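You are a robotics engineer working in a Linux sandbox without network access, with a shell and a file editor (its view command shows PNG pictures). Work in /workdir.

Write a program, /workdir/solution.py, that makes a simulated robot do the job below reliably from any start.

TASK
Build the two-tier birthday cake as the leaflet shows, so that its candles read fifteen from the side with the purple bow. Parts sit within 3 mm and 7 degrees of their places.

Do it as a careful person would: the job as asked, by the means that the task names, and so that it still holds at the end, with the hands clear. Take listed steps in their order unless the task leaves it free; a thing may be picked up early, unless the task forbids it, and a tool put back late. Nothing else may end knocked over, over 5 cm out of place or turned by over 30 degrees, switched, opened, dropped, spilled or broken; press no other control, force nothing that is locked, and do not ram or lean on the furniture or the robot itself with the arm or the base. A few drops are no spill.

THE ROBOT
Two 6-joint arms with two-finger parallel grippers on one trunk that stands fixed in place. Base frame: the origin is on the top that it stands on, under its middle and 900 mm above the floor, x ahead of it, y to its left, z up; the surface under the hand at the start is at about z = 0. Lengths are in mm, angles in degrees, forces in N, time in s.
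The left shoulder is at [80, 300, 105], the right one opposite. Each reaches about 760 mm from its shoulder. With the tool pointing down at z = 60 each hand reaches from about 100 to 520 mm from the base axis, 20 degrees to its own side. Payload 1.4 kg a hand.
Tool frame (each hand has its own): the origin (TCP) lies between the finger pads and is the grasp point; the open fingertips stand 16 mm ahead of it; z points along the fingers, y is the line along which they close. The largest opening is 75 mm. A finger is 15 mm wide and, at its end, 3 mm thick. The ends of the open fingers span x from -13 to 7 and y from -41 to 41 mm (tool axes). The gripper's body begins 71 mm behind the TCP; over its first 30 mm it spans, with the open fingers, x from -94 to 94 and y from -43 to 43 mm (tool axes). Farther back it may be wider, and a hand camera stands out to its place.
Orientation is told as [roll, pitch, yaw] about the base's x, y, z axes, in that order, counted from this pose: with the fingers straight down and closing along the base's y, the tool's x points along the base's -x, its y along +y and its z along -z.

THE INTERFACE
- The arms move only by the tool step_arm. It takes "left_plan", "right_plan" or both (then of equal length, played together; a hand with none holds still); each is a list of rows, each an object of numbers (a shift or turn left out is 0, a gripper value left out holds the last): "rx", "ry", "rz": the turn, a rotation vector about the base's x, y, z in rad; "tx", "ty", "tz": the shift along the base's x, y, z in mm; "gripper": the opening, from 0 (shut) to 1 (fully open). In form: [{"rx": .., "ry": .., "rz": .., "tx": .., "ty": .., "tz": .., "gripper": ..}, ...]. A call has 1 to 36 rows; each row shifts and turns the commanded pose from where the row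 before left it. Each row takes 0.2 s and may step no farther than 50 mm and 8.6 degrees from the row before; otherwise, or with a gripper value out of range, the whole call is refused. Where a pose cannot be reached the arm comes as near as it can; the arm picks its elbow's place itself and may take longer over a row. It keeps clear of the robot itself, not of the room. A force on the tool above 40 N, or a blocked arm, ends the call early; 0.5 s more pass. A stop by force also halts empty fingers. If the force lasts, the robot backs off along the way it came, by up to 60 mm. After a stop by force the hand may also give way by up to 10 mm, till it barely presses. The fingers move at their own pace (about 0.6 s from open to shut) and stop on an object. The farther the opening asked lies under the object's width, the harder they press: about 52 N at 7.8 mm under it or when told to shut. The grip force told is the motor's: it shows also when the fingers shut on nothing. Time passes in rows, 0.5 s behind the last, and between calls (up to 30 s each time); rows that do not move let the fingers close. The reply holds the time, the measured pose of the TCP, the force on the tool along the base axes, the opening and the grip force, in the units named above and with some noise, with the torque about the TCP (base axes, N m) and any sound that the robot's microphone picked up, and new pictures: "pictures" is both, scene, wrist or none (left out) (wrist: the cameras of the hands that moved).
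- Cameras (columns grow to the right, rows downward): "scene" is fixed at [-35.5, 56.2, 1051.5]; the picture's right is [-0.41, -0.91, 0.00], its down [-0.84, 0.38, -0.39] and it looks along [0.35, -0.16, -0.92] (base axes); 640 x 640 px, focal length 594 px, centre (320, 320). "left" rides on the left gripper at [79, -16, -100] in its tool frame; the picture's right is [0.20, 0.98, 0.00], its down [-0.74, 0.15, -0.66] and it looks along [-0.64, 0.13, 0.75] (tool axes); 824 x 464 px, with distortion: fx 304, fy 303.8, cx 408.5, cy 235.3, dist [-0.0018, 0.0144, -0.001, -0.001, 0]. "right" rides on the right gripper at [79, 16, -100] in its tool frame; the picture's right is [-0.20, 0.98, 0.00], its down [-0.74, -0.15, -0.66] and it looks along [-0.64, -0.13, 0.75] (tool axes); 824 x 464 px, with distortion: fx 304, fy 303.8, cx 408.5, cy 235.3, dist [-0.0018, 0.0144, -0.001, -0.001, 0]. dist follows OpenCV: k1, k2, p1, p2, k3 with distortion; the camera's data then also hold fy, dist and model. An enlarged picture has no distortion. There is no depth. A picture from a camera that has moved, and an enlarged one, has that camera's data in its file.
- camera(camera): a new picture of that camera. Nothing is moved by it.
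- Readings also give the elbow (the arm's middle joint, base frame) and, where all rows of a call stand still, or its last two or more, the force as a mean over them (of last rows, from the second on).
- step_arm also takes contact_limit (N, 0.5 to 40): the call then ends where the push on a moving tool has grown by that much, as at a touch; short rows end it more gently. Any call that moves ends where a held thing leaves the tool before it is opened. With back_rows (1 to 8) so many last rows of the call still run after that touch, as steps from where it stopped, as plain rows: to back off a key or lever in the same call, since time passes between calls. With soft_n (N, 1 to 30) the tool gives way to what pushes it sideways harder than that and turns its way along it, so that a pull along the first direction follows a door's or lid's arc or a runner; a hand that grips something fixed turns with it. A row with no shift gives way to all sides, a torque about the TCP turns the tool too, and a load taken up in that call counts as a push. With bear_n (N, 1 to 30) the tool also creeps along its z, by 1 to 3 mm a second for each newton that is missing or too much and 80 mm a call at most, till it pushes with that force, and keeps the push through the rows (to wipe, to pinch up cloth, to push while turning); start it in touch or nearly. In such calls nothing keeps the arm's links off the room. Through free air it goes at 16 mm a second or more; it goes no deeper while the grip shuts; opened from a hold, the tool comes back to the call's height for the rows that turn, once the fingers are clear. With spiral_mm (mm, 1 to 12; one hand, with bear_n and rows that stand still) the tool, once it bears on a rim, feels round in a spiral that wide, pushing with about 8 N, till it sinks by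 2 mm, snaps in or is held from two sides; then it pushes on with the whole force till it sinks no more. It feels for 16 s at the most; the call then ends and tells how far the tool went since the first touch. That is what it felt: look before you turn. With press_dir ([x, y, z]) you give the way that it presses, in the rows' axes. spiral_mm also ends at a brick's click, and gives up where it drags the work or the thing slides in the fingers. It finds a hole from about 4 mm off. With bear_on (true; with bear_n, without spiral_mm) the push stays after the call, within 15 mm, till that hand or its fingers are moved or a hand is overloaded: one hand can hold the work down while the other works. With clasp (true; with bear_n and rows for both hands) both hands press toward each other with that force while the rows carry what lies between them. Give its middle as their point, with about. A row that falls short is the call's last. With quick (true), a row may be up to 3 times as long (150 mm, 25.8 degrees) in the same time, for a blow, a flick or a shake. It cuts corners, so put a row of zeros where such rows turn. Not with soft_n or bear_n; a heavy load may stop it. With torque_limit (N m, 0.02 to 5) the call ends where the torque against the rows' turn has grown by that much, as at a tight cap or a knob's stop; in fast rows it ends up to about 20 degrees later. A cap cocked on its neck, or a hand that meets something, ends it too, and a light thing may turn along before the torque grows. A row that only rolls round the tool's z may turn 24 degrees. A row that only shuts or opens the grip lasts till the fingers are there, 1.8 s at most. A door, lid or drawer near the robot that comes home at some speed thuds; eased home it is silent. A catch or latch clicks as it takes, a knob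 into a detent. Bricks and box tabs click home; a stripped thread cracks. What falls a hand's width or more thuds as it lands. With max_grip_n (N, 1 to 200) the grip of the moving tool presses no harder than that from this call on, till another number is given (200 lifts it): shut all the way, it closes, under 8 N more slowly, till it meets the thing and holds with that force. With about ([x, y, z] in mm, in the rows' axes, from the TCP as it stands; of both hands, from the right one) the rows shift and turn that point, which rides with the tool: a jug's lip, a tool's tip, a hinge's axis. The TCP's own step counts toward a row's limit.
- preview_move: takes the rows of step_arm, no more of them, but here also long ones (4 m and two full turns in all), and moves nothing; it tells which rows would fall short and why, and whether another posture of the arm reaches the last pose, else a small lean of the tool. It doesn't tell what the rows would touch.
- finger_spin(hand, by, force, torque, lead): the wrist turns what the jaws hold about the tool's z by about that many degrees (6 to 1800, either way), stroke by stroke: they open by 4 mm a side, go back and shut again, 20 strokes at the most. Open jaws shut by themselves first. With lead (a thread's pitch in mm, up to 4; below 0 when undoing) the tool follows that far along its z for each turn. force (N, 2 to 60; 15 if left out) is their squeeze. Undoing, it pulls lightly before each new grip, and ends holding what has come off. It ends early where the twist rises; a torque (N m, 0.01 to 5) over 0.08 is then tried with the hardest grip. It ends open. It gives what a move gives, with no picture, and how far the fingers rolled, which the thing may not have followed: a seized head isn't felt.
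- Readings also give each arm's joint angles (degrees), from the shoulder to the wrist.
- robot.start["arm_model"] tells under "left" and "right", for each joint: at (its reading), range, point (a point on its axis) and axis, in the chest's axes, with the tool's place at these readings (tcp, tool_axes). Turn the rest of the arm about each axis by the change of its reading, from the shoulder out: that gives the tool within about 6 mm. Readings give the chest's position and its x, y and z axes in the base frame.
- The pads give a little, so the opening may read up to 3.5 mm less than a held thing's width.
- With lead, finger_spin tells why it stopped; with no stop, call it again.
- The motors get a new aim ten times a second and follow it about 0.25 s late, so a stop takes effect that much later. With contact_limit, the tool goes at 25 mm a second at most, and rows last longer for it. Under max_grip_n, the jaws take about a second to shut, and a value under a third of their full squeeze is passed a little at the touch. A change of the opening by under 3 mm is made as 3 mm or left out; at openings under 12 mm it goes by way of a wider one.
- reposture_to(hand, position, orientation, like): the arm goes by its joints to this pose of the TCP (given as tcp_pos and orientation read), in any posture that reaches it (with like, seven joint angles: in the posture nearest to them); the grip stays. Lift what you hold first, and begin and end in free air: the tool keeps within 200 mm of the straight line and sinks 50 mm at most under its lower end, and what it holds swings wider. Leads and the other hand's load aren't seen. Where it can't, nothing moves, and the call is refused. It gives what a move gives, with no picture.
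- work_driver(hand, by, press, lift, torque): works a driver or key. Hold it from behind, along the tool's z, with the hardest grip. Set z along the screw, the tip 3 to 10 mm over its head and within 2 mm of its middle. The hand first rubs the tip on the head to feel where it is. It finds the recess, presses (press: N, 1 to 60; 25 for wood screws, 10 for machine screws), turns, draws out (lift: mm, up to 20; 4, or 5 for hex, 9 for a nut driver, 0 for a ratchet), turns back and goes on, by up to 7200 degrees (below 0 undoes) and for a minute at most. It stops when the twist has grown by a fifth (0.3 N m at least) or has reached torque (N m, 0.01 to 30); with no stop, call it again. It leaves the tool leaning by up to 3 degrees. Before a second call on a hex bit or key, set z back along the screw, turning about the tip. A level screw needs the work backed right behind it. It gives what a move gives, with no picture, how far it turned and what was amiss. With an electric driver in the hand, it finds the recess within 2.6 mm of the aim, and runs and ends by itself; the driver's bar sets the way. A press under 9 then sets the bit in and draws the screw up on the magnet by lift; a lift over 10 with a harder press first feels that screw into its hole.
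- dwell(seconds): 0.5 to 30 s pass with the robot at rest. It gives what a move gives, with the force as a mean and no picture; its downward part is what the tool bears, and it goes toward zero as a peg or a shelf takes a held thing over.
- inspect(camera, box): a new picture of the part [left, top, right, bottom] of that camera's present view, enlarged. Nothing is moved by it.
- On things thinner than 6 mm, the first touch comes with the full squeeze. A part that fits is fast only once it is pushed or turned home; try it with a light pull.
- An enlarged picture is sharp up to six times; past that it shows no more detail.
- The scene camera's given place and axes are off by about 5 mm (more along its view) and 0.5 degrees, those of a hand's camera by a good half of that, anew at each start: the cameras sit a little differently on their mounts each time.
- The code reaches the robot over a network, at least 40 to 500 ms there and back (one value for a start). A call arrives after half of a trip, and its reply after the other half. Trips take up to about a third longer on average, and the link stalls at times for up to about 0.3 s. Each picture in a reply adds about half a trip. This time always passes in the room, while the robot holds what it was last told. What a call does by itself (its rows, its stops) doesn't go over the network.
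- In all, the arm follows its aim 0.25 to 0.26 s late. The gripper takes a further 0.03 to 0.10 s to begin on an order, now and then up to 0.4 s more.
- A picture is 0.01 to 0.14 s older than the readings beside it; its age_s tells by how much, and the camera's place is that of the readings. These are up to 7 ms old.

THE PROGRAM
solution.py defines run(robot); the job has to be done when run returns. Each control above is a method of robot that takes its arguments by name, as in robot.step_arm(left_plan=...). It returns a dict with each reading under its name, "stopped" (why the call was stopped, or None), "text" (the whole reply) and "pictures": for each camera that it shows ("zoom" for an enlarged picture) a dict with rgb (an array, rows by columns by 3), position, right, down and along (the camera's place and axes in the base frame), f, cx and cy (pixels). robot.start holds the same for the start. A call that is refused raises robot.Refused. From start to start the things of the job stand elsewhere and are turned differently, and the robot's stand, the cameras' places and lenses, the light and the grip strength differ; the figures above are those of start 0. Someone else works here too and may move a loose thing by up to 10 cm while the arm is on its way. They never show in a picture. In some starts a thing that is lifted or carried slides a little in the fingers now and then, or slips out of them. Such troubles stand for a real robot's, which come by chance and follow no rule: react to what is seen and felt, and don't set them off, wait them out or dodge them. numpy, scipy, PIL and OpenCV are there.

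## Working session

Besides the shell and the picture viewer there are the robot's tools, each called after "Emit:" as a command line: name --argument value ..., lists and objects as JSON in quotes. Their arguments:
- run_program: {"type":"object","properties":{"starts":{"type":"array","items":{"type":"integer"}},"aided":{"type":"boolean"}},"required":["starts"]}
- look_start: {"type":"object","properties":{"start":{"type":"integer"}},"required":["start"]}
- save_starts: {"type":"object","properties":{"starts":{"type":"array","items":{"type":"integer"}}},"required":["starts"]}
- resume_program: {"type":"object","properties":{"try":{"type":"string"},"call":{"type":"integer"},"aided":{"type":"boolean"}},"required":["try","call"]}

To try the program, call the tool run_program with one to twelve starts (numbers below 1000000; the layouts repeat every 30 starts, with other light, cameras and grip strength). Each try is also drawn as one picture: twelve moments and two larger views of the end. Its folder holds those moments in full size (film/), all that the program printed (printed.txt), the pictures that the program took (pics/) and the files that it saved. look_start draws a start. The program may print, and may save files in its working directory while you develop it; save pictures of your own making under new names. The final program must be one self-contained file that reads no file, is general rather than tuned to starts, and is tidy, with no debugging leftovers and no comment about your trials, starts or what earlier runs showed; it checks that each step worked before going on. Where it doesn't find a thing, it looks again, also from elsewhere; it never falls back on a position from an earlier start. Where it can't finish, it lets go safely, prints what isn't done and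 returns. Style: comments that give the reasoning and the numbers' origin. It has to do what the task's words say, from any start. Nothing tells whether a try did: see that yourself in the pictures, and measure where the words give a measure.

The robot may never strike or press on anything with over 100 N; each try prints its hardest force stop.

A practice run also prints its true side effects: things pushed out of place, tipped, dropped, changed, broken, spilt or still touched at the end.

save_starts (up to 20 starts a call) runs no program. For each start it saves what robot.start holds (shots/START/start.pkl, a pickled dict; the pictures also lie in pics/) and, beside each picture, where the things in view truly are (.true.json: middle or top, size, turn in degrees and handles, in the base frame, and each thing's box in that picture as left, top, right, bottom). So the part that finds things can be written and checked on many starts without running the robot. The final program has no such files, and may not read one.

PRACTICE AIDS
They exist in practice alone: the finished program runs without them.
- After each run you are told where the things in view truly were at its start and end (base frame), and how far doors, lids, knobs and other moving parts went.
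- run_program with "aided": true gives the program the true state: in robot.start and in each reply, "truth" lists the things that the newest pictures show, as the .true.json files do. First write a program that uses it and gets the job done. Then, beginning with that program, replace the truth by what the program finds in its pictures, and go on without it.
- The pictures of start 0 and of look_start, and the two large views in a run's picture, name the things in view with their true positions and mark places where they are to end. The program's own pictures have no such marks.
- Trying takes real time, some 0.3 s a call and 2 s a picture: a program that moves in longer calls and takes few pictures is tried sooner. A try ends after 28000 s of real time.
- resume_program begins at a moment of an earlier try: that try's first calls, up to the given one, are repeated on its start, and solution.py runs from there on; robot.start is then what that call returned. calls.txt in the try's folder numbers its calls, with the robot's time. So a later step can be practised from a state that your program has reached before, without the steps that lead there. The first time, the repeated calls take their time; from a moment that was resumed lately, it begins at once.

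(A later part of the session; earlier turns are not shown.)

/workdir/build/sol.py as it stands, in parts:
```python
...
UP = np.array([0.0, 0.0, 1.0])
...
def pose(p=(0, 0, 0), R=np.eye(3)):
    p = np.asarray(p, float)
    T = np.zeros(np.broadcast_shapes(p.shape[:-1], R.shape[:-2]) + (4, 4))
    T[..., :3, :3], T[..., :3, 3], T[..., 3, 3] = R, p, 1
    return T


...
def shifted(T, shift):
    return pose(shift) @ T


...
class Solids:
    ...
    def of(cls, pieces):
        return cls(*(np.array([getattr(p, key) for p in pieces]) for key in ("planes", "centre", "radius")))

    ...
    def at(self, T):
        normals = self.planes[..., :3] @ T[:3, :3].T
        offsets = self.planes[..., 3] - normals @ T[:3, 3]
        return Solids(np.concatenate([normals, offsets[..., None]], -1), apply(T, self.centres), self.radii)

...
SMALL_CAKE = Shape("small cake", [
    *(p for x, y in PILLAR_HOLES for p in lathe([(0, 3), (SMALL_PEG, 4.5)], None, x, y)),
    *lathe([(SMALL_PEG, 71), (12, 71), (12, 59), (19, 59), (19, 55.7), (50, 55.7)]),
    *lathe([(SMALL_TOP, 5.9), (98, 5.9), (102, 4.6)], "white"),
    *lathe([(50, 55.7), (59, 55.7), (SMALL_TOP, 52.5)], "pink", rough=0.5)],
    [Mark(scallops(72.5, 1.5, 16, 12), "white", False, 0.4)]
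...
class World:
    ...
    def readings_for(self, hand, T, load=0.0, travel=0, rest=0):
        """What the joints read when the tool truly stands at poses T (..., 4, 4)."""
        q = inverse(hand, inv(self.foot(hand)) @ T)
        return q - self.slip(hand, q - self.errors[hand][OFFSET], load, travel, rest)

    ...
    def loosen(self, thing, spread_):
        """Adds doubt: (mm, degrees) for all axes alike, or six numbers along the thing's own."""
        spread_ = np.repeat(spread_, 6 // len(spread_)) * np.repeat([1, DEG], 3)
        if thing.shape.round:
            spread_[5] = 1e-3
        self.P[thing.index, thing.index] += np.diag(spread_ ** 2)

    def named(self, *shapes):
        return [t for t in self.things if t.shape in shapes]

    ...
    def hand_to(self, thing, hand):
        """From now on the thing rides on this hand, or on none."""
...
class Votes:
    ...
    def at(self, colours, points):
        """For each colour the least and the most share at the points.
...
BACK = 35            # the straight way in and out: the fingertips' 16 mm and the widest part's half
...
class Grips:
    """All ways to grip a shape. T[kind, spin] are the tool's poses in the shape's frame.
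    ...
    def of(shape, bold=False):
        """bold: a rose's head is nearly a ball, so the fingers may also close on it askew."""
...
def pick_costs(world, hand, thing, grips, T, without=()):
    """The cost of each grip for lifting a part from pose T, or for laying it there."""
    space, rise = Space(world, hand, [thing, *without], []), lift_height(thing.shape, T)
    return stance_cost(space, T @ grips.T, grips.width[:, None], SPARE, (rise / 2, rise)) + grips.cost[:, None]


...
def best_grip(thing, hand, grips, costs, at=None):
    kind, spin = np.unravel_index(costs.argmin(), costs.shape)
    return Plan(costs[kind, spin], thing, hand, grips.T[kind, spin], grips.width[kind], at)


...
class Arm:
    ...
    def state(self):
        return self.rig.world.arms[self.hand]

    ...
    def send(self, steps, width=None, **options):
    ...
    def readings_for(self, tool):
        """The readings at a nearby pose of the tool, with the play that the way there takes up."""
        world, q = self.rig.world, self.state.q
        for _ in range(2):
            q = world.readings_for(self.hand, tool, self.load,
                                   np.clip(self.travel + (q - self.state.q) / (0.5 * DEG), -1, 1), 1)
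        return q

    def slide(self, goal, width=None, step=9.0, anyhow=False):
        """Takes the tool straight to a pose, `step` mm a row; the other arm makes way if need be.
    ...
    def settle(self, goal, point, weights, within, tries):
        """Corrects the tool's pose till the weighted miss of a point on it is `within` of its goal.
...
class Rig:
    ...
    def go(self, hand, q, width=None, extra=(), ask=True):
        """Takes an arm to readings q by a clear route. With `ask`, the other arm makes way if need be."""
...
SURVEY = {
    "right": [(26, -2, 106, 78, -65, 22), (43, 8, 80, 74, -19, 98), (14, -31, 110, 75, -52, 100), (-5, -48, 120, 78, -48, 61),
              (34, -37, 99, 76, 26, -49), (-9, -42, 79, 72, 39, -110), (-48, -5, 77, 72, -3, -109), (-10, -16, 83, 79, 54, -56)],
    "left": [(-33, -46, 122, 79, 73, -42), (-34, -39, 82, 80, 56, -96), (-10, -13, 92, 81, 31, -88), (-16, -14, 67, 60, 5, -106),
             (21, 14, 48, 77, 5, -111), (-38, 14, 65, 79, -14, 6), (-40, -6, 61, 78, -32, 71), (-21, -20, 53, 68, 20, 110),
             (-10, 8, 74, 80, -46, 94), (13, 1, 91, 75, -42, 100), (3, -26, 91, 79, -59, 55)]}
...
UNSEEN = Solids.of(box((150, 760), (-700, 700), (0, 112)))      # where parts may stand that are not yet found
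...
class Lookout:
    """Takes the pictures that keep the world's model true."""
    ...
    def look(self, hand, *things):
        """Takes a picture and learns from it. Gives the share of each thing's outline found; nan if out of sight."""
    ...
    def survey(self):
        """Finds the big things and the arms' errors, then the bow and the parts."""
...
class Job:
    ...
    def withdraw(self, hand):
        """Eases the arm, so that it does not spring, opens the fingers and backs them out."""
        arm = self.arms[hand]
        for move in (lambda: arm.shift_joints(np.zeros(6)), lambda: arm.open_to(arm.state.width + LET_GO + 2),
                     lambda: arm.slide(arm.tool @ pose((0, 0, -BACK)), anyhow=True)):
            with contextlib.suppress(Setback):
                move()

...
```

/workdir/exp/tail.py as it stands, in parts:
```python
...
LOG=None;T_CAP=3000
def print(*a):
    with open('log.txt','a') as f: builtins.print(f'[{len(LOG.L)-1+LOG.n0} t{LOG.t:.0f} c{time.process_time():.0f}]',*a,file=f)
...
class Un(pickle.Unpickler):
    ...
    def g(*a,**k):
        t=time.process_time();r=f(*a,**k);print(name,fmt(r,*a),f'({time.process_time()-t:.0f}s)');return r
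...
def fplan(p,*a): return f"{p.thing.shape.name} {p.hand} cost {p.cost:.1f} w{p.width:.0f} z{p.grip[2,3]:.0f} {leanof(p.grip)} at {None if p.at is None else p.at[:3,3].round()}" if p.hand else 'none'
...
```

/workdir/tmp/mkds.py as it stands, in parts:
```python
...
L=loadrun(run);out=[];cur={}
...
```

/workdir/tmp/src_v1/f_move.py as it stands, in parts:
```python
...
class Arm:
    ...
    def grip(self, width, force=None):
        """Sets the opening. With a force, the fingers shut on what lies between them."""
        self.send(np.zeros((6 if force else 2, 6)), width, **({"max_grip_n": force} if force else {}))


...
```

```bash
cd /workdir; cat exp/z6.py; cat exp/tail.py; cat exp/cap.py; cat build.py; cat rp.py
```

```text
SURVEY.pop('left')
def _run(robot):
    s=int(os.getcwd().split('start')[-1])
    Lookout.find_bow=Lookout.cover=Lookout.find_missing=lambda *a:None
    job=Job(robot);job.eyes.survey();w=job.world;rig=job.rig;sm=w.named(SMALL_CAKE)[0];g=Grips.of(SMALL_CAKE);h='right';arm=job.arms[h]
    line=None;W=np.diag([1,1,.7,25,25,25])
    def rd(): return f' {arm.state.width}/{arm.squeeze:.0f}'
    for k in range(3):
        y=(sm.T@g.T)[...,:3,1]
        c=pick_costs(w,h,sm,g,sm.T)+(0 if line is None else 100*(np.abs(y@line)>.35))+20*((sm.T@g.T)[...,0,2]<0)
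        p=best_grip(sm,h,g,c);line=(sm.T@p.grip)[:3,1];print(fplan(p),'az %.0f'%(np.degrees(np.arctan2(line[1],line[0]))%180))
        if p.cost>60: break
        def tool(b): return sm.T@p.grip@pose((0,0,-b))
        rig.go(h,w.readings_for(h,tool(BACK)),26,[UNSEEN.at(pose((0,0,-30)))])
        for b in (BACK/2,0):
            job.eyes.look(h,sm);arm.slide(tool(b),26);arm.settle(tool(b),np.zeros(3),W,2.5 if b else 1.5,2)
        arm.send(np.zeros((1,6)),15.5,max_grip_n=200);t=rd()+' |';t0=LOG.t;low=arm.tool
        try:
            arm.send(np.zeros((1,6)),7);t+=rd()+f'@{LOG.t-t0:.1f}';t0=LOG.t
            arm.send(np.zeros((1,6)),max_grip_n=4);t+=' L'+rd()+f'@{LOG.t-t0:.1f}'
            for i in range(2): arm.send(np.zeros((1,6)));t+=rd()
            if arm.state.width>9.6:
                t0=LOG.t;arm.send(np.zeros((1,6)),max_grip_n=9.5);t+=' R'+rd()+f'@{LOG.t-t0:.1f}'
                for i in range(2): arm.send(np.zeros((1,6)));t+=rd()
            w.hand_to(sm,h);arm.slide(shifted(arm.tool,14*UP));t+=' ^'+rd()+f" Fz{LOG.L[-1][2]['right_force'][2]}"
            for i in range(2): arm.send(np.zeros((8,6)));t+=rd()
            arm.slide(low,step=5);t+=' v'+rd()
        except Setback: t+=rd()+'!'
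        print('SHUT',k,t)
        if sm.hand: w.hand_to(sm,None);w.loosen(sm,(3,3,1,1,1,4))
        job.withdraw(h)
        if '!' in t: break
    print('end')


# ======================================================== development tail
import os, pickle, time, traceback, builtins, sys
NAMES={'pillar':'white cake pillar','red rose':'red rose pick','yellow rose':'yellow rose pick','crown':'gold crown topper','candle 1':'purple one candle','candle 5':'purple five candle','small cake':'small pink cake','large cake':'large pink cake'}
np.set_printoptions(linewidth=200,suppress=True,precision=2)
class Log:
    def __init__(s,robot): s.r=robot;s.start=robot.start;s.Refused=robot.Refused;s.L=[('start',{},s.slim(robot.start))];s.t=robot.start['time'];s.n0=0;s.truth=[]
    def slim(s,r): return dict(r,pictures={c:{k:v for k,v in p.items() if k!='rgb'} for c,p in r['pictures'].items()})
    def __getattr__(s,n):
        if n.startswith('__'): raise AttributeError(n)
        def f(**k):
            r=getattr(s.r,n)(**k);s.L.append((n,k,s.slim(r)));s.t=r.get('time',s.t)
            if r['pictures']: s.truth=r.get('truth',[]);s.npic=s.__dict__.get('npic',0)+1
            return r
        return f
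LOG=None;T_CAP=3000
def print(*a):
    with open('log.txt','a') as f: builtins.print(f'[{len(LOG.L)-1+LOG.n0} t{LOG.t:.0f} c{time.process_time():.0f}]',*a,file=f)
SHAPES={x.name:x for x in (BIG_CAKE,LEAFLET,*BOARDS.values(),*STATIONS,BOTTLE)}
CLASSES={c.__name__:c for c in (Job,Lookout,Place,Rig,Arm,World,Thing,View,ArmState,Plan,Solids,Lines)}
class Pk(pickle.Pickler):
    def persistent_id(s,o):
        if isinstance(o,Shape): return 'S'+o.name
        if isinstance(o,Log): return 'R'
        if isinstance(o,type) and CLASSES.get(o.__name__) is o: return 'C'+o.__name__
class Un(pickle.Unpickler):
    def persistent_load(s,p): return SHAPES[p[1:]] if p[0]=='S' else CLASSES[p[1:]] if p[0]=='C' else LOG
def dump(o,f):
    with open(f,'wb') as h: Pk(h).dump(o)
def checkpoint(job):
    n=len(LOG.L)-1+LOG.n0;v=job.rig.views;job.rig.views=v[-2:];dump(job,f'ck{n}.pkl');job.rig.views=v;print('checkpoint',n)
_measure=World.measure
SEEN=[]
def measure(self,view,thing,guess=None,need=0.5):
    l=_measure(self,view,thing,guess,need)
    if getattr(view,'verbose',False) and thing.shape.name in NAMES:
        T=self.where(thing,view.arms);c=(T@thing.shape.middle)[:3,3];tt=[t for t in getattr(view,'truth',[]) if t['name']==NAMES[thing.shape.name]];e=''
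        if tt:
            t=min(tt,key=lambda t:np.linalg.norm(c-t['centre']));e=f"err {(c-t['centre']).round(1)} tilt {np.arccos(min(1,T[2,2]))/DEG:.0f}/{t['tilt']}"
        if l is not None and (thing.shape is not BIG_CAKE or l.share<.65):
            print('  see',view.hand[0],thing.shape.name,thing.hand or '',f'{l.share:.2f} n{l.count}/{l.whole} s{l.surprise:.1f}',(l.twist*[1,1,1,57,57,57]).round(1),e)
            if thing.shape is not BIG_CAKE and (l.share<.75 or thing.shape is SMALL_CAKE and (thing.hand or c[2]>150)): save_crop(view,l)
    return l
def save_crop(view,l,size=200):
    lo=l.pixels.min(0);hi=l.pixels.max(0);c=(lo+hi)/2;w=(hi-lo).max()*.65+14;s=size/(2*w)
    M=np.array([[s,0,size/2-s*c[0]],[0,s,size/2-s*c[1]]]);im=cv2.warpAffine(view.rgb,M,(size,size),flags=cv2.INTER_CUBIC)
    for p,t in zip(l.pixels,l.trust):
        a=M@np.r_[p,1];cv2.circle(im,(int(a[0]*16),int(a[1]*16)),13,(0,255,0) if t>.6 else (255,0,255),-1,cv2.LINE_AA,4)
    os.makedirs('crops',exist_ok=True);cv2.imwrite(f'crops/{len(LOG.L)-1+LOG.n0:04d}_{len(os.listdir("crops")):03d}_{view.hand[0]}_{l.share*100:.0f}.jpg',im[...,::-1])
World.measure=measure
_look=Lookout.look
def look(self,hand,*things):
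    p=self.rig.picture
    def picture(h):
        v=p(h);v.verbose=True;v.truth=LOG.truth;return v
    self.rig.picture=picture
    try: return _look(self,hand,*things)
    finally: del self.rig.picture
Lookout.look=look
def traced(owner,name,fmt):
    f=getattr(owner,name) if owner else globals()[name]
    def g(*a,**k):
        t=time.process_time();r=f(*a,**k);print(name,fmt(r,*a),f'({time.process_time()-t:.0f}s)');return r
    setattr(owner,name,g) if owner else globals().__setitem__(name,g)
def leanof(T): return f"lean {np.arccos(np.clip(-T[2,2],-1,1))/DEG:.0f}"
def fplan(p,*a): return f"{p.thing.shape.name} {p.hand} cost {p.cost:.1f} w{p.width:.0f} z{p.grip[2,3]:.0f} {leanof(p.grip)} at {None if p.at is None else p.at[:3,3].round()}" if p.hand else 'none'
traced(None,'plan_pick',lambda p,*a:fplan(p)+(f" from {p.thing.T[:3,3].round()} tilt {np.arccos(p.thing.T[2,2])/DEG:.0f}" if p.hand else ''));traced(None,'plan_held',fplan)
traced(Lookout,'find_missing',lambda r,*a:[(t.shape.name,round(float(t.score),2),(t.T@t.shape.middle)[:3,3].round().astype(int).tolist(),round(np.arccos(np.clip(t.T[2,2],-1,1))/DEG)) for t in r])
traced(Arm,'shut',lambda r,arm,*a:(arm.state.width,arm.squeeze));traced(Arm,'shut_gently',lambda r,arm,*a:(arm.state.width,arm.squeeze))
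traced(Arm,'poke',lambda r,arm,goal,tip,*a:((apply(arm.tool,tip[None])-apply(goal,tip[None]))[0].round(1),LOG.L[-1][2][arm.hand+'_force']))
traced(Lookout,'gauge',lambda r,e,t,h,sp,*b:(''.join(sorted(c[0] for c in r)) or 'FAIL')+(' doubt %.2f'%e.world.tip_doubt(t,b[0]) if b else ''));traced(Lookout,'refind',lambda r,e,t,*a:round(float(rate(t,r)[0]),2));traced(Lookout,'seek',lambda r,e,t:t.shape.name);traced(Fitting,'change_side',lambda r,*a:r)
_let_go=Job.let_go
def let_go(self,thing):
    print('let go',(inv(self.seat(self.aim))@self.world.where(thing))[:3,3].round(1),LOG.L[-1][2][thing.hand+'_force']);_let_go(self,thing)
Job.let_go=let_go
_sits=Job.sits
def sits(self,place,thing):
    off=inv(self.seat(place)@thing.shape.middle)@self.world.where(thing)@thing.shape.middle;r=_sits(self,place,thing)
    if np.linalg.norm(off[:3,3])<20: print('sits',thing.shape.name,r,off[:3,3].round(1),'tilt %.1f'%(angle_between(off[:3,2],UP)/DEG),'' if thing.shape.round else 'yaw %.1f'%(to_twist(off)[5]/DEG))
    return r
Job.sits=sits
_may=Arm.first_barred
def may(self,path):
    r=_may(self,path)
    if r is not None: print('refused',self.hand,(r/DEG).round(),LOG.L[-1][2]['text'].split('(')[-1][:80])
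    return r
Arm.first_barred=may
_fill=Job.fill
def fill(self,*a):
    if LOG.t>T_CAP: raise TimeoutError('time cap')
    checkpoint(self);return _fill(self,*a)
Job.fill=fill
_Sb=Setback.__init__
def sb(self,*a):
    Exception.__init__(self,*a);print('SETBACK',*a)
Setback.__init__=sb
_run=run
def run(robot):
    global LOG
    LOG=Log(robot)
    try:
        if RESUME:
            LOG.n0=RESUME[1];job=Un(open(f'/workdir/runs/{RESUME[0]}/ck{RESUME[1]}.pkl','rb')).load();print('done',job.build());job.stand_clear()
        else: _run(LOG)
    except Exception: print(traceback.format_exc());builtins.print(traceback.format_exc()[-300:])
    finally:
        pickle.dump(LOG.L,open('log.pkl','wb'))
        t=open('log.txt').read();builtins.print(t.split('\n')[-2][:100],'| setbacks',t.count('SETBACK'))
T_CAP=2500
import glob,sys,os
s='\n\n'.join(open(f).read() for f in sorted(glob.glob('/workdir/'+os.environ.get('SRC','src')+'/*.py')))
os.makedirs('/workdir/build',exist_ok=True)
if not os.path.exists('/workdir/build/sol.py') or open('/workdir/build/sol.py').read()!=s: open('/workdir/build/sol.py','w').write(s)
if sys.argv[0].endswith('build.py'):
    if 'final' in sys.argv: open('/workdir/solution.py','w').write(s)
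    if 'dev' in sys.argv:
        a=[x for x in sys.argv[2:] if not x.endswith('.py')];r=(a[0],int(a[1])) if a else None
        x=''.join(open(f).read() for f in sys.argv[2:] if f.endswith('.py'))
        open('/workdir/solution.py','w').write('import os\nos.environ["OPENBLAS_NUM_THREADS"]="1"\n'+s+f'\nRESUME={r!r}\n'+open('/workdir/exp/tail.py').read()+x)
# replay helpers: run the present code against the logged replies of a run
from dv import *
import sol
_t=open('/workdir/exp/tail.py').read()
_t=_t.split('_measure=')[0].replace('def print','def print_')
_t=_t.replace(",BOTTLE_CAP)",")")
exec(_t)
class End(Exception): pass
class Fake:
    class Refused(Exception): pass
    def __init__(s,L,n,stop=None): s.L=L;s.n=n;s.start=L[0][2];s.stop=stop;s.truth=[]
    def __getattr__(s,name):
        if name.startswith('__'): raise AttributeError(name)
        def f(**k):
            s.n+=1
            if s.n>=len(s.L) or (s.stop and s.n>s.stop): raise End
            n,kk,r=s.L[s.n]
            if n!=name or ('pictures' in kk)!=('pictures' in k): raise End(f'diverged at {s.n}: {n} {name}')
            if r['pictures']: s.truth=r.get('truth',[])
            return r
        return f
def resume(run,n,stop=None,f=None):
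    global LOG
    L=loadrun(run);LOG=Fake(L,n,stop)
    job=Un(open(f'/workdir/runs/{run}/'+(f or f'ck{n}.pkl'),'rb')).load()
    return job,LOG
def show(w,view,things,s=1.5):
    im=None
    for t in things:
        l=w.fit(view,t)
        if l is not None: im=draw(view,l,im,s);print(t.shape.name,'share %.2f n%d/%d'%(l.share,l.count,l.whole),(l.twist*[1,1,1,57,57,57]).round(1))
        else: print(t.shape.name,'none')
    return im if im is not None else draw(view,None,None,s)
def save(ims,cols=2):
    if os.path.exists('/workdir/tmp/a.png'): os.remove('/workdir/tmp/a.png')
    ims=list(ims)
    while len(ims)%cols: ims.append(np.zeros_like(ims[0]))
    Image.fromarray(np.vstack([np.hstack(ims[i:i+cols]) for i in range(0,len(ims),cols)])).save('/workdir/tmp/a.png')
def stateat(L,n):
    st={}
    for _,k,r in L[:n+1]:
        if 'left_tcp_pos' in r:
            for h in HANDS:
                q=inverse(h,tool_reading(r,h));tr=np.zeros(6)
                if h in st: tr=np.clip(st[h].travel+(q-st[h].q)/(.5*DEG),-1,1)
                st[h]=ArmState(q,tr,r[h+'_gripper_width'])
    return st
def scaled(shape,M):
    ms=[]
    for m in shape.marks:
        k=Mark(m.points@M,m.colour,True,m.rough)
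        if (k.outward*m.outward).sum()<0: k.outward=-k.outward
        ms.append(k)
    s=Shape(shape.name,[Piece(p.corners@M,p.colour,p.rough) for p in shape.pieces],ms);s.middle=shape.middle
    return s
def fitscale(w,v,t,d,ratios,others=(1,),sp=(1.5,1.5,1.5,2,2,2)):
    out=[];P=w.P.copy();w.loosen(t,sp);e=cross(d,UP)
    for r in ratios:
        for o in others:
            t.shape=scaled(SMALL_CAKE,np.eye(3)-(1-r)*np.outer(d,d)-(1-o)*np.outer(e,e));l=w.fit(v,t)
            if l is not None:
                res=np.sqrt(np.average(np.minimum(l.edges**2,2)))
                out.append((round(l.share,2),round(r,3),o,l))
    t.shape=SMALL_CAKE;w.P=P
    return sorted(out,key=lambda x:-x[0])
```

```bash
cd /workdir; grep -h SHUT runs/03[4-7]_start*/log.txt | cut -c1-170; cat tmp/gs5.py
```

```text
[44 t98 c6] SHUT 0  15.6/0 | 10.3/15@1.4 9.7/8 9.7/7 ^ 9.7/6 Fz-6.5 9.7/6 9.7/6 v 9.7/6
[60 t120 c6] SHUT 1  15.6/0 | 9.7/7@2.2 9.4/7 7.4/50!
[36 t81 c6] SHUT 0  15.4/0 | 9.9/19@1.4 5.8/60!
[43 t92 c6] SHUT 0  15.7/0 | 9.7/6@1.8 9.7/7 9.7/6 ^ 9.7/7 Fz-6.0 9.7/7 9.7/6 v 9.7/6
[65 t119 c7] SHUT 1  15.7/0 | 8.9/54@1.8 5.4/54 8.6/0 ^ 8.6/0 Fz-2.0 8.6/0 8.6/0 v 8.6/1
[87 t144 c7] SHUT 2  15.7/1 | 11.3/24@1.7 11.1/23 10.8/22 ^ 10.5/21 Fz-8.6 10.5/21 10.5/20 v 10.5/20
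[43 t103 c6] SHUT 0  16.0/0 | 10.5/14@1.5 9.8/4 9.8/4 ^ 9.8/5 Fz-7.1 9.8/5 9.8/4 v 9.8/4
[65 t134 c6] SHUT 1  16.0/0 | 9.8/7@2.1 9.8/7 9.8/7 ^ 9.8/6 Fz-6.3 9.8/6 9.8/6 v 9.8/6
[87 t166 c7] SHUT 2  15.6/0 | 9.8/4@2.2 9.8/4 10.1/5 ^ 9.8/4 Fz-6.2 9.8/4 9.8/4 v 9.8/4
[44 t89 c6] SHUT 0  15.3/0 | 8.6/19@1.5 L 8.6/6@0.8 8.6/7 8.6/7 ^ 8.6/7 Fz-6.1 8.6/7 8.6/7 v 8.6/7
[64 t109 c6] SHUT 1  15.6/0 | 9.1/27@1.2 L 8.1/22@0.8 7.5/19 7.3/17 7.8/8!
[37 t81 c6] SHUT 0  14.9/0 | 9.4/24@0.9 5.7/57!
[37 t88 c6] SHUT 0  15.2/0 | 9.8/29@1.2 L 8.2/20@1.0 11.3/0!
[37 t81 c5] SHUT 0  15.8/0 | 9.2/25@1.2 L 8.2/20@0.8 11.6/0!
import sys;sys.path.insert(0,'/workdir')
import pickle,glob,numpy as np
out=[]
for run in sorted(glob.glob('/workdir/runs/0*')):
    name=run.split('/')[-1]
    if int(name[:3]) not in (14,15,16,17,19,20,21,26,27): continue
    try: L=pickle.load(open(run+'/log.pkl','rb'))
    except Exception as e: continue
    lim=200;w=75;seq=None;t=0
    base=np.percentile([b[2]['time']-a[2]['time'] for a,b in zip(L,L[1:]) if b[0]=='step_arm' and 'time' in a[2] and len(b[1].get('right_plan',b[1].get('left_plan')))==1 and 'pictures' not in b[1]] or [0],20)
    for i,x in enumerate(L):
        n,k,r=x
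        if not isinstance(r,dict) or 'right_gripper_width' not in r: continue
        if n=='step_arm' and 'right_plan' in k:
            lim=k.get('max_grip_n',lim)
            g=[round(x['gripper']*75,1) for x in k['right_plan'] if 'gripper' in x]
        else: g=[]
        p=r['right_tcp_pos']
        if seq is None and g and g[-1]<11.5 and 85<p[2]<135 and 280<p[0]<370 and p[1]<-200 and 11.5<w<30:
            seq=[f'{w:4.1f} {name[:3]}_{name[9:]:>3} a{g[-1]:4.1f} L{lim:<3} rows{len(k["right_plan"])} +{r["time"]-t-base:.1f}s'];n_=0
        elif seq and (g and g[-1]>12 or len(seq)>7): break
        if seq: seq.append(('L' if len(seq)>1 and 'max_grip_n' in k else '')+f"{r['right_gripper_width']}/{r['right_finger_force']:.0f}{'!' if r['stopped'] else ''}")
        w=r['right_gripper_width'];t=r['time']
    if seq and 'L200' not in seq[0]: out.append(' '.join(seq))
print('\n'.join(sorted(out)))
```

```bash
cd /workdir; python3 tmp/gs5.py | awk '$1>=14.6 && $1<=15.6' | cut -c1-150
```

```text
14.6 021_130 a10.6 L1.5 rows1 +0.8s 11.4/4!
14.6 027_209 a 8.5 L6   rows1 +0.3s 11.7/6
14.8 017_ 88 a 8.7 L7   rows2 +0.5s 11.3/4 9.8/4 L9.8/5 9.8/6 9.8/5 9.8/5 9.8/5
14.8 021_126 a10.6 L1.5 rows1 +0.0s 11.5/5 11.5/5 11.5/4 L11.5/5 11.5/4 11.5/4 L11.5/4
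14.8 026_ 35 a 8.5 L5   rows2 +0.6s 11.5/4 9.4/5 L9.4/6 9.4/5 9.4/4 9.4/4 9.4/4
15.0 017_ 89 a 8.7 L7   rows2 +1.2s 9.9/8 9.5/6 L9.5/6 9.5/6 9.5/6 9.5/6 9.5/6
15.0 019_102 a 8.7 L6   rows2 +0.4s 10.5/16 10.1/5 10.1/5 10.1/4 L9.4/7 9.4/6 9.4/7
15.0 019_107 a 8.7 L7   rows2 +1.2s 10.4/7 10.1/6 9.9/5 9.9/5 L9.9/4 9.9/4 9.9/4
15.1 016_ 72 a 8.9 L7   rows2 +1.2s 10.1/5 9.9/6 9.9/5 9.9/4 L9.9/4 9.9/6 9.9/5
15.2 015_ 66 a 9.0 L6   rows2 +1.2s 10.1/4 10.1/4 10.1/4 10.1/5 10.1/4 10.1/5 10.1/4
15.2 015_ 70 a 9.0 L6   rows2 +1.1s 9.8/3 10.1/4 10.1/4 10.1/4 10.1/4 10.1/4 10.1/4
15.2 016_ 66 a 8.5 L7.9 rows2 +1.0s 10.9/5 10.5/4 10.5/4 10.5/4 10.1/4 10.1/6 9.8/4
15.2 019_ 97 a 8.7 L6   rows2 +1.2s 10.1/4 10.1/4 10.1/4 10.3/4 L9.7/8 9.7/8 9.5/7
15.2 019_103 a 8.7 L7   rows2 +1.2s 10.1/4 10.1/4 10.1/3 10.1/4 L9.7/9 9.4/8 9.4/8
15.3 016_ 78 a 8.5 L7.9 rows2 +1.2s 9.9/8 9.7/7 9.7/6 9.7/6 9.7/6 9.7/6 9.7/6
15.3 016_ 80 a 8.9 L7   rows2 +0.1s 10.8/19 10.2/4 10.2/4 10.2/5 L9.6/8 9.6/8 9.6/7
15.3 017_ 94 a 8.7 L7   rows2 +0.4s 10.5/37 10.3/3 L9.9/8 9.7/7 9.7/7 9.7/7 9.7/7
15.5 015_ 60 a 0.0 L5   rows2 +1.2s 10.2/2 10.2/4 10.2/3 10.2/4 10.2/4 10.2/4 10.2/3
15.5 015_ 74 a 9.0 L6   rows2 +1.2s 10.4/4 10.5/4 10.5/5 10.4/4 10.5/5 10.4/4 10.4/3
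15.5 016_ 73 a 8.5 L7   rows2 +1.1s 10.1/3 10.1/4 10.1/4 10.1/4 L10.4/5 10.4/5 10.4/5
15.5 019_ 96 a 8.7 L4   rows2 +1.3s 10.1/4 10.1/3 10.1/4 10.4/5 L9.7/8 9.7/6 9.7/7
15.5 019_101 a 8.7 L6   rows2 +1.1s 10.5/2 10.5/3 10.5/3 10.5/3 L10.0/9 9.9/7 9.7/7
15.5 020_117 a 8.5 L5   rows2 +1.2s 10.4/4 10.4/4 10.4/4 10.4/4 L10.1/8 9.7/7 9.7/7
15.5 027_184 a 8.5 L6   rows1 +0.2s 11.2/17
15.5 027_185 a 8.5 L6   rows1 +1.1s 8.8/28
15.6 016_ 77 a 8.5 L7   rows2 +1.1s 10.5/6 10.2/5 10.2/6 10.2/5 L10.2/5 10.2/5 10.2/4
15.6 017_ 85 a 8.7 L7   rows2 +0.2s 10.8/28 10.3/3 L9.8/9 9.6/8 9.6/6 9.6/6 9.6/7
15.6 019_104 a 8.7 L4   rows2 +1.1s 10.5/4 10.8/6 10.8/5 10.5/4 L9.9/6 9.9/6 9.6/6
```

```bash
cd /workdir; cat > exp/z7.py <<'EOF'

SURVEY.pop('left')
def _run(robot):
    s=int(os.getcwd().split('start')[-1])
    Lookout.find_bow=Lookout.cover=Lookout.find_missing=lambda *a:None
    job=Job(robot);job.eyes.survey();w=job.world;rig=job.rig;sm=w.named(SMALL_CAKE)[0];g=Grips.of(SMALL_CAKE);h='right';arm=job.arms[h]
    line=None;W=np.diag([1,1,.7,25,25,25])
    def rd(): return f' {arm.state.width}/{arm.squeeze:.0f}'
    for k in range(3):
        y=(sm.T@g.T)[...,:3,1]
        c=pick_costs(w,h,sm,g,sm.T)+(0 if line is None else 100*(np.abs(y@line)>.35))+20*((sm.T@g.T)[...,0,2]<0)
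        p=best_grip(sm,h,g,c);line=(sm.T@p.grip)[:3,1];print(fplan(p),'az %.0f'%(np.degrees(np.arctan2(line[1],line[0]))%180))
        if p.cost>60: break
        def tool(b): return sm.T@p.grip@pose((0,0,-b))
        rig.go(h,w.readings_for(h,tool(BACK)),26,[UNSEEN.at(pose((0,0,-30)))])
        for b in (BACK/2,0):
            job.eyes.look(h,sm);arm.slide(tool(b),26);arm.settle(tool(b),np.zeros(3),W,2.5 if b else 1.5,2)
        a=15.15;t=''
        for i in range(7):
            arm.send(np.zeros((2,6)),a,max_grip_n=200);t+=f' a{a:.1f}>{arm.state.width}'
            if 14.95<arm.state.width<15.35: break
            a+=0.7*(15.15-arm.state.width);arm.send(np.zeros((1,6)),20)
        t+=' |';t0=LOG.t;low=arm.tool
        try:
            arm.send(np.zeros((2,6)),8.5,max_grip_n=6);t+=rd()+f'@{LOG.t-t0:.1f}';t0=LOG.t
            for i in range(2): arm.send(np.zeros((1,6)));t+=rd()
            if arm.state.width>9.7 or arm.squeeze<4.5:
                t0=LOG.t;arm.send(np.zeros((1,6)),max_grip_n=9.5);t+=' R'+rd()+f'@{LOG.t-t0:.1f}'
                for i in range(2): arm.send(np.zeros((1,6)));t+=rd()
            w.hand_to(sm,h);arm.slide(shifted(arm.tool,14*UP));t+=' ^'+rd()+f" Fz{LOG.L[-1][2]['right_force'][2]}"
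            for i in range(2): arm.send(np.zeros((8,6)));t+=rd()
            arm.slide(low,step=5);t+=' v'+rd()
        except Setback: t+=rd()+'!'
        print('SHUT',k,t)
        if sm.hand: w.hand_to(sm,None);w.loosen(sm,(3,3,1,1,1,4))
        job.withdraw(h)
        if '!' in t: break
    print('end')
EOF
python3 build.py dev exp/z7.py
```

```text
(no output)
```

Emit:
run_program --starts '[220,221,222,223,224,226]' --aided true

```text
start 220: the program ran to its end; ended at 104 s after 55 calls; force stops 0; side effects: cake top tier broken; picture: runs/038_start220/film.png
truly, at the start (base frame, mm): large pink cake middle [283.0, -143.0, 40.0], turned -91.0 degrees; white cake pillar middle [322.0, 282.0, 57.0], turned -163.0 degrees; white cake pillar middle [426.0, 272.0, 21.0], turned 6.0 degrees; white cake pillar middle [284.0, 265.0, 20.0], turned -46.0 degrees; white cake pillar middle [388.0, 78.0, 57.0], turned -44.0 degrees; red rose pick middle [571.0, 302.0, 11.0], turned 61.0 degrees; red rose pick middle [317.0, 210.0, 34.0], turned 175.0 degrees; yellow rose pick middle [439.0, 315.0, 15.0], turned -160.0 degrees; yellow rose pick middle [661.0, 126.0, 22.0], turned -72.0 degrees; small pink cake middle [335.0, -439.0, 73.0], turned -90.0 degrees; purple five candle middle [190.0, -448.0, 44.0], turned -90.0 degrees; gold crown topper middle [163.0, -526.0, 45.0], turned -157.0 degrees; water bottle cap middle [381.0, 315.0, 7.0], turned -87.0 degrees; leaflet middle [548.0, -220.0, 133.0], turned -90.0 degrees; dark trimmings board middle [418.0, 155.0, 22.0], turned -90.0 degrees; dark tier board middle [290.0, -458.0, 15.0], turned -90.0 degrees
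truly, at the end (base frame, mm): large pink cake middle [283.0, -143.0, 40.0], turned -91.0 degrees; white cake pillar middle [322.0, 282.0, 57.0], turned -163.0 degrees; white cake pillar middle [426.0, 272.0, 21.0], turned 6.0 degrees; white cake pillar middle [284.0, 265.0, 20.0], turned -46.0 degrees; white cake pillar middle [388.0, 78.0, 57.0], turned -44.0 degrees; red rose pick middle [571.0, 302.0, 11.0], turned 61.0 degrees; red rose pick middle [317.0, 210.0, 34.0], turned 175.0 degrees; yellow rose pick middle [439.0, 315.0, 15.0], turned -160.0 degrees; yellow rose pick middle [661.0, 126.0, 22.0], turned -72.0 degrees; small pink cake middle [334.0, -439.0, 73.0], turned -90.0 degrees; purple one candle middle [190.0, -373.0, 44.0], turned -90.0 degrees; purple five candle middle [190.0, -448.0, 44.0], turned -90.0 degrees; gold crown topper middle [163.0, -526.0, 45.0], turned -157.0 degrees; dark tier board middle [290.0, -458.0, 15.0], turned -90.0 degrees; leaflet middle [548.0, -220.0, 133.0], turned -90.0 degrees; purple mug middle [641.0, -575.0, 46.0], turned -36.0 degrees
[55 t104 c6] end | setbacks 1

start 221: the program ran to its end; ended at 178 s after 113 calls; force stops 0; side effects: none; picture: runs/038_start221/film.png
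truly, at the start (base frame, mm): large pink cake middle [303.0, -101.0, 40.0], turned -89.0 degrees; white cake pillar middle [556.0, 328.0, 47.0], turned 131.0 degrees; white cake pillar middle [525.0, 74.0, 57.0], turned 17.0 degrees; white cake pillar middle [302.0, 39.0, 42.0], turned -12.0 degrees; white cake pillar middle [376.0, 148.0, 57.0], turned -16.0 degrees; red rose pick middle [308.0, 289.0, 34.0], turned 151.0 degrees; red rose pick middle [430.0, 138.0, 35.0], turned 178.0 degrees; yellow rose pick middle [498.0, 246.0, 21.0], turned 28.0 degrees; small pink cake middle [332.0, -368.0, 73.0], turned -91.0 degrees; purple one candle middle [188.0, -302.0, 44.0], turned -91.0 degrees; gold crown topper middle [149.0, -486.0, 45.0], turned 4.0 degrees; water bottle cap middle [382.0, 362.0, 7.0], turned -90.0 degrees; dark trimmings board middle [407.0, 202.0, 22.0], turned -91.0 degrees; dark tier board middle [286.0, -388.0, 15.0], turned -91.0 degrees; leaflet middle [548.0, -172.0, 133.0], turned -89.0 degrees; water bottle middle [678.0, 254.0, 106.0], turned -98.0 degrees
truly, at the end (base frame, mm): large pink cake middle [303.0, -101.0, 40.0], turned -89.0 degrees; white cake pillar middle [556.0, 328.0, 47.0], turned 131.0 degrees; white cake pillar middle [525.0, 74.0, 57.0], turned 17.0 degrees; white cake pillar middle [302.0, 39.0, 42.0], turned -12.0 degrees; white cake pillar middle [376.0, 148.0, 57.0], turned -16.0 degrees; red rose pick middle [308.0, 289.0, 34.0], turned 151.0 degrees; red rose pick middle [430.0, 138.0, 35.0], turned 178.0 degrees; yellow rose pick middle [498.0, 246.0, 21.0], turned 28.0 degrees; yellow rose pick middle [603.0, 179.0, 11.0], turned -178.0 degrees; small pink cake middle [330.0, -372.0, 73.0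], turned -91.0 degrees; purple one candle middle [188.0, -302.0, 44.0], turned -91.0 degrees; purple five candle middle [187.0, -377.0, 44.0], turned -91.0 degrees; gold crown topper middle [149.0, -486.0, 45.0], turned 4.0 degrees; dark tier board middle [286.0, -388.0, 15.0], turned -91.0 degrees; leaflet middle [548.0, -172.0, 133.0], turned -89.0 degrees; purple mug middle [602.0, -502.0, 46.0], turned 16.0 degrees
[113 t177 c6] end | setbacks 0

start 222: the program ran to its end; ended at 99 s after 56 calls; force stops 0; side effects: cake top tier broken; picture: runs/038_start222/film.png
truly, at the start (base frame, mm): large pink cake middle [274.0, -68.0, 40.0], turned -88.0 degrees; white cake pillar middle [569.0, 334.0, 47.0], turned 116.0 degrees; white cake pillar middle [339.0, 393.0, 47.0], turned -161.0 degrees; white cake pillar middle [296.0, 162.0, 27.0], turned 94.0 degrees; white cake pillar middle [384.0, 183.0, 57.0], turned 28.0 degrees; red rose pick middle [420.0, 239.0, 21.0], turned 84.0 degrees; red rose pick middle [149.0, 227.0, 11.0], turned -73.0 degrees; yellow rose pick middle [314.0, 190.0, 25.0], turned 87.0 degrees; small pink cake middle [338.0, -325.0, 73.0], turned -90.0 degrees; purple five candle middle [193.0, -335.0, 44.0], turned -90.0 degrees; gold crown topper middle [118.0, -464.0, 14.0], turned -97.0 degrees; dark trimmings board middle [418.0, 255.0, 22.0], turned -90.0 degrees; water bottle cap middle [382.0, 412.0, 7.0], turned -90.0 degrees; dark tier board middle [293.0, -345.0, 15.0], turned -90.0 degrees; leaflet middle [551.0, -138.0, 133.0], turned -89.0 degrees; water bottle middle [678.0, 304.0, 106.0], turned -98.0 degrees
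truly, at the end (base frame, mm): large pink cake middle [274.0, -68.0, 40.0], turned -88.0 degrees; white cake pillar middle [569.0, 334.0, 47.0], turned 116.0 degrees; white cake pillar middle [339.0, 393.0, 47.0], turned -161.0 degrees; white cake pillar middle [296.0, 162.0, 27.0], turned 94.0 degrees; white cake pillar middle [384.0, 183.0, 57.0], turned 28.0 degrees; red rose pick middle [420.0, 239.0, 21.0], turned 84.0 degrees; red rose pick middle [149.0, 227.0, 11.0], turned -73.0 degrees; yellow rose pick middle [656.0, 152.0, 11.0], turned 60.0 degrees; yellow rose pick middle [314.0, 190.0, 25.0], turned 87.0 degrees; small pink cake middle [338.0, -325.0, 73.0], turned -90.0 degrees; purple one candle middle [193.0, -261.0, 44.0], turned -90.0 degrees; purple five candle middle [193.0, -335.0, 44.0], turned -90.0 degrees; gold crown topper middle [118.0, -464.0, 14.0], turned -97.0 degrees; dark tier board middle [293.0, -345.0, 15.0], turned -90.0 degrees; leaflet middle [551.0, -138.0, 133.0], turned -89.0 degrees; water bottle cap middle [382.0, 412.0, 7.0], turned -90.0 degrees
[56 t99 c6] end | setbacks 2

start 223: the program ran to its end; ended at 95 s after 40 calls; force stops 0; side effects: cake top tier broken; picture: runs/038_start223/film.png
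truly, at the start (base frame, mm): large pink cake middle [303.0, -39.0, 40.0], turned -95.0 degrees; white cake pillar middle [419.0, 352.0, 57.0], turned 78.0 degrees; white cake pillar middle [438.0, 70.0, 12.0], turned 0.0 degrees; white cake pillar middle [535.0, 303.0, 57.0], turned 27.0 degrees; white cake pillar middle [514.0, 150.0, 57.0], turned -30.0 degrees; red rose pick middle [436.0, 261.0, 21.0], turned -176.0 degrees; red rose pick middle [301.0, 316.0, 21.0], turned -59.0 degrees; yellow rose pick middle [310.0, 191.0, 32.0], turned 60.0 degrees; yellow rose pick middle [389.0, 36.0, 17.0], turned 157.0 degrees; small pink cake middle [335.0, -349.0, 73.0], turned -88.0 degrees; purple one candle middle [187.0, -291.0, 44.0], turned -88.0 degrees; gold crown topper middle [165.0, -434.0, 45.0], turned 106.0 degrees; dark trimmings board middle [418.0, 255.0, 22.0], turned -90.0 degrees; water bottle cap middle [382.0, 412.0, 7.0], turned -90.0 degrees; dark tier board middle [290.0, -371.0, 15.0], turned -88.0 degrees; leaflet middle [548.0, -120.0, 133.0], turned -90.0 degrees
truly, at the end (base frame, mm): large pink cake middle [303.0, -39.0, 40.0], turned -95.0 degrees; white cake pillar middle [419.0, 352.0, 57.0], turned 78.0 degrees; white cake pillar middle [438.0, 70.0, 12.0], turned 0.0 degrees; white cake pillar middle [535.0, 303.0, 57.0], turned 27.0 degrees; white cake pillar middle [514.0, 150.0, 57.0], turned -30.0 degrees; red rose pick middle [436.0, 261.0, 21.0], turned -176.0 degrees; red rose pick middle [301.0, 316.0, 21.0], turned -59.0 degrees; yellow rose pick middle [310.0, 191.0, 32.0], turned 60.0 degrees; yellow rose pick middle [389.0, 36.0, 17.0], turned 157.0 degrees; small pink cake middle [335.0, -349.0, 73.0],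 turned -88.0 degrees; purple one candle middle [187.0, -291.0, 44.0], turned -88.0 degrees; purple five candle middle [190.0, -366.0, 44.0], turned -88.0 degrees; gold crown topper middle [165.0, -434.0, 45.0], turned 106.0 degrees; dark tier board middle [290.0, -371.0, 15.0], turned -88.0 degrees; purple mug middle [601.0, -463.0, 46.0], turned 8.0 degrees; leaflet middle [548.0, -120.0, 133.0], turned -90.0 degrees
[40 t95 c6] end | setbacks 2

start 224: the program ran to its end; ended at 196 s after 132 calls; force stops 0; side effects: none; picture: runs/038_start224/film.png
truly, at the start (base frame, mm): large pink cake middle [300.0, -61.0, 40.0], turned -93.0 degrees; white cake pillar middle [291.0, 124.0, 57.0], turned 169.0 degrees; white cake pillar middle [286.0, 207.0, 57.0], turned 107.0 degrees; white cake pillar middle [414.0, 363.0, 57.0], turned -92.0 degrees; white cake pillar middle [408.0, 153.0, 57.0], turned -106.0 degrees; red rose pick middle [543.0, 362.0, 25.0], turned 41.0 degrees; red rose pick middle [515.0, 207.0, 34.0], turned 21.0 degrees; yellow rose pick middle [400.0, 255.0, 25.0], turned -167.0 degrees; yellow rose pick middle [280.0, 262.0, 32.0], turned -32.0 degrees; small pink cake middle [311.0, -348.0, 73.0], turned -92.0 degrees; purple one candle middle [168.0, -279.0, 44.0], turned -92.0 degrees; purple five candle middle [165.0, -354.0, 44.0], turned -92.0 degrees; gold crown topper middle [222.0, -467.0, 45.0], turned -147.0 degrees; dark trimmings board middle [419.0, 249.0, 22.0], turned -88.0 degrees; water bottle cap middle [382.0, 412.0, 7.0], turned -90.0 degrees; dark tier board middle [265.0, -366.0, 15.0], turned -92.0 degrees
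truly, at the end (base frame, mm): large pink cake middle [300.0, -61.0, 40.0], turned -93.0 degrees; white cake pillar middle [291.0, 124.0, 57.0], turned 169.0 degrees; white cake pillar middle [286.0, 207.0, 57.0], turned 107.0 degrees; white cake pillar middle [414.0, 363.0, 57.0], turned -92.0 degrees; white cake pillar middle [408.0, 153.0, 57.0], turned -106.0 degrees; red rose pick middle [543.0, 362.0, 25.0], turned 41.0 degrees; red rose pick middle [515.0, 207.0, 34.0], turned 21.0 degrees; yellow rose pick middle [400.0, 255.0, 25.0], turned -167.0 degrees; yellow rose pick middle [280.0, 262.0, 32.0], turned -32.0 degrees; small pink cake middle [302.0, -347.0, 73.0], turned -92.0 degrees; purple one candle middle [168.0, -279.0, 44.0], turned -92.0 degrees; purple five candle middle [165.0, -354.0, 44.0], turned -92.0 degrees; gold crown topper middle [222.0, -467.0, 45.0], turned -147.0 degrees; dark tier board middle [265.0, -366.0, 15.0], turned -92.0 degrees; leaflet middle [553.0, -138.0, 133.0], turned -89.0 degrees; purple mug middle [594.0, -481.0, 46.0], turned -2.0 degrees
[132 t196 c7] end | setbacks 0

start 226: the program ran to its end; ended at 182 s after 124 calls; force stops 0; side effects: none; picture: runs/038_start226/film.png
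truly, at the start (base frame, mm): large pink cake middle [252.0, -66.0, 40.0], turned -91.0 degrees; white cake pillar middle [309.0, 227.0, 57.0], turned 27.0 degrees; white cake pillar middle [551.0, 193.0, 57.0], turned -117.0 degrees; white cake pillar middle [276.0, 440.0, 12.0], turned -160.0 degrees; white cake pillar middle [549.0, 250.0, 57.0], turned 171.0 degrees; red rose pick middle [284.0, 173.0, 17.0], turned 27.0 degrees; red rose pick middle [626.0, 372.0, 11.0], turned 112.0 degrees; yellow rose pick middle [441.0, 385.0, 25.0], turned -44.0 degrees; yellow rose pick middle [399.0, 284.0, 34.0], turned -132.0 degrees; small pink cake middle [335.0, -330.0, 73.0], turned -88.0 degrees; purple one candle middle [187.0, -272.0, 44.0], turned -88.0 degrees; purple five candle middle [190.0, -347.0, 44.0], turned -88.0 degrees; gold crown topper middle [176.0, -483.0, 45.0], turned 173.0 degrees; dark trimmings board middle [426.0, 239.0, 22.0], turned -90.0 degrees; water bottle cap middle [382.0, 412.0, 7.0], turned -90.0 degrees; dark tier board middle [290.0, -352.0, 15.0], turned -88.0 degrees
truly, at the end (base frame, mm): large pink cake middle [252.0, -66.0, 40.0], turned -91.0 degrees; white cake pillar middle [309.0, 227.0, 57.0], turned 27.0 degrees; white cake pillar middle [551.0, 193.0, 57.0], turned -117.0 degrees; white cake pillar middle [276.0, 440.0, 12.0], turned -160.0 degrees; white cake pillar middle [549.0, 250.0, 57.0], turned 171.0 degrees; red rose pick middle [284.0, 173.0, 17.0], turned 27.0 degrees; red rose pick middle [626.0, 372.0, 11.0], turned 112.0 degrees; yellow rose pick middle [441.0, 385.0, 25.0], turned -44.0 degrees; yellow rose pick middle [399.0, 284.0, 34.0], turned -132.0 degrees; small pink cake middle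 [337.0, -333.0, 73.0], turned -87.0 degrees; purple one candle middle [187.0, -272.0, 44.0], turned -88.0 degrees; purple five candle middle [190.0, -347.0, 44.0], turned -88.0 degrees; gold crown topper middle [176.0, -483.0, 45.0], turned 173.0 degrees; dark tier board middle [290.0, -352.0, 15.0], turned -88.0 degrees; leaflet middle [548.0, -120.0, 133.0], turned -90.0 degrees; purple mug middle [588.0, -535.0, 46.0], turned 14.0 degrees
[124 t182 c7] end | setbacks 0
```

```bash
cd /workdir; grep SHUT runs/038_start*/log.txt | cut -c6-220
```

```text
038_start220/log.txt:[51 t99 c6] SHUT 0  a15.2>14.8 a15.4>15.7 a15.0>14.8 a15.3>14.8 a15.5>15.7 a15.1>14.8 a15.4>15.7 | 11.0/8@1.6 10.7/5 10.4/5 12.2/0!
038_start221/log.txt:[46 t96 c5] SHUT 0  a15.2>15.2 | 10.7/4@1.8 10.7/4 10.7/4 R 10.0/7@1.5 9.6/6 9.6/7 ^ 9.6/6 Fz-6.7 9.6/6 9.6/6 v 9.6/6
038_start221/log.txt:[84 t142 c6] SHUT 1  a15.2>14.8 a15.4>15.5 a15.2>14.8 a15.4>15.5 a15.2>14.8 a15.4>15.5 a15.2>14.8 | 10.4/5@2.2 10.0/5 10.0/4 R 9.6/10@0.9 9.6/9 9.2/8 ^ 9.2/8 Fz-5.9 9.2/8 9.2/7 v 9.2/8
038_start221/log.txt:[109 t173 c6] SHUT 2  a15.2>15.2 | 10.0/4@2.1 10.4/4 10.4/5 R 9.6/8@1.4 9.6/8 9.6/8 ^ 9.2/7 Fz-6.6 9.2/7 9.2/7 v 9.2/7
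038_start222/log.txt:[52 t95 c6] SHUT 0  a15.2>14.7 a15.5>15.7 a15.1>14.7 a15.4>15.7 a15.0>14.7 a15.3>15.7 a14.9>14.7 | 11.2/8@1.6 10.8/5 10.5/4 R 8.8/19@1.3 9.8/4!
038_start223/log.txt:[36 t90 c6] SHUT 0  a15.2>15.3 | 9.6/4!
038_start224/log.txt:[48 t98 c6] SHUT 0  a15.2>15.3 | 10.1/3@2.1 10.1/3 10.1/3 R 9.7/8@1.5 9.7/7 9.7/8 ^ 9.7/7 Fz-7.2 9.4/7 9.4/7 v 9.4/7
038_start224/log.txt:[88 t144 c6] SHUT 1  a15.2>15.5 a14.9>14.7 a15.2>15.5 a15.0>14.7 a15.3>15.5 a15.0>15.5 a14.8>14.7 | 10.9/6@2.2 10.5/4 10.5/4 R 10.1/9@0.9 9.9/7 9.7/7 ^ 9.7/6 Fz-6.5 9.7/6 9.7/6 v 9.7/7
038_start224/log.txt:[128 t192 c7] SHUT 2  a15.2>14.7 a15.5>15.8 a15.0>14.7 a15.3>15.8 a14.9>14.7 a15.2>14.7 a15.5>15.8 | 10.5/18@2.3 9.7/4 9.9/4 R 9.7/9@1.4 9.4/8 9.4/8 ^ 9.4/8 Fz-6.9 9.4/8 9.4/8 v 9.4/7
038_start226/log.txt:[47 t94 c6] SHUT 0  a15.2>15.1 | 10.6/16@1.7 10.4/5 10.3/4 R 9.8/9@0.9 9.7/8 9.6/7 ^ 9.5/6 Fz-5.8 9.5/6 9.5/6 v 9.5/7
038_start226/log.txt:[82 t134 c6] SHUT 1  a15.2>15.5 a14.9>14.5 a15.4>15.5 a15.1>15.5 a14.9>14.5 a15.3>15.5 a15.1>15.5 | 11.4/4@1.7 9.7/17 9.6/6 ^ 9.5/6 Fz-6.1 9.4/5 9.4/5 v 9.4/4
038_start226/log.txt:[120 t178 c7] SHUT 2  a15.2>15.4 a15.0>15.4 a14.8>14.4 a15.3>15.4 a15.1>15.4 a15.0>15.4 a14.8>14.4 | 10.4/16@1.6 10.4/7 10.2/5 R 9.7/8@1.4 9.6/7 9.5/7 ^ 9.4/6 Fz-6.2 9.4/6 9.4/6 v 9.4/6
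```

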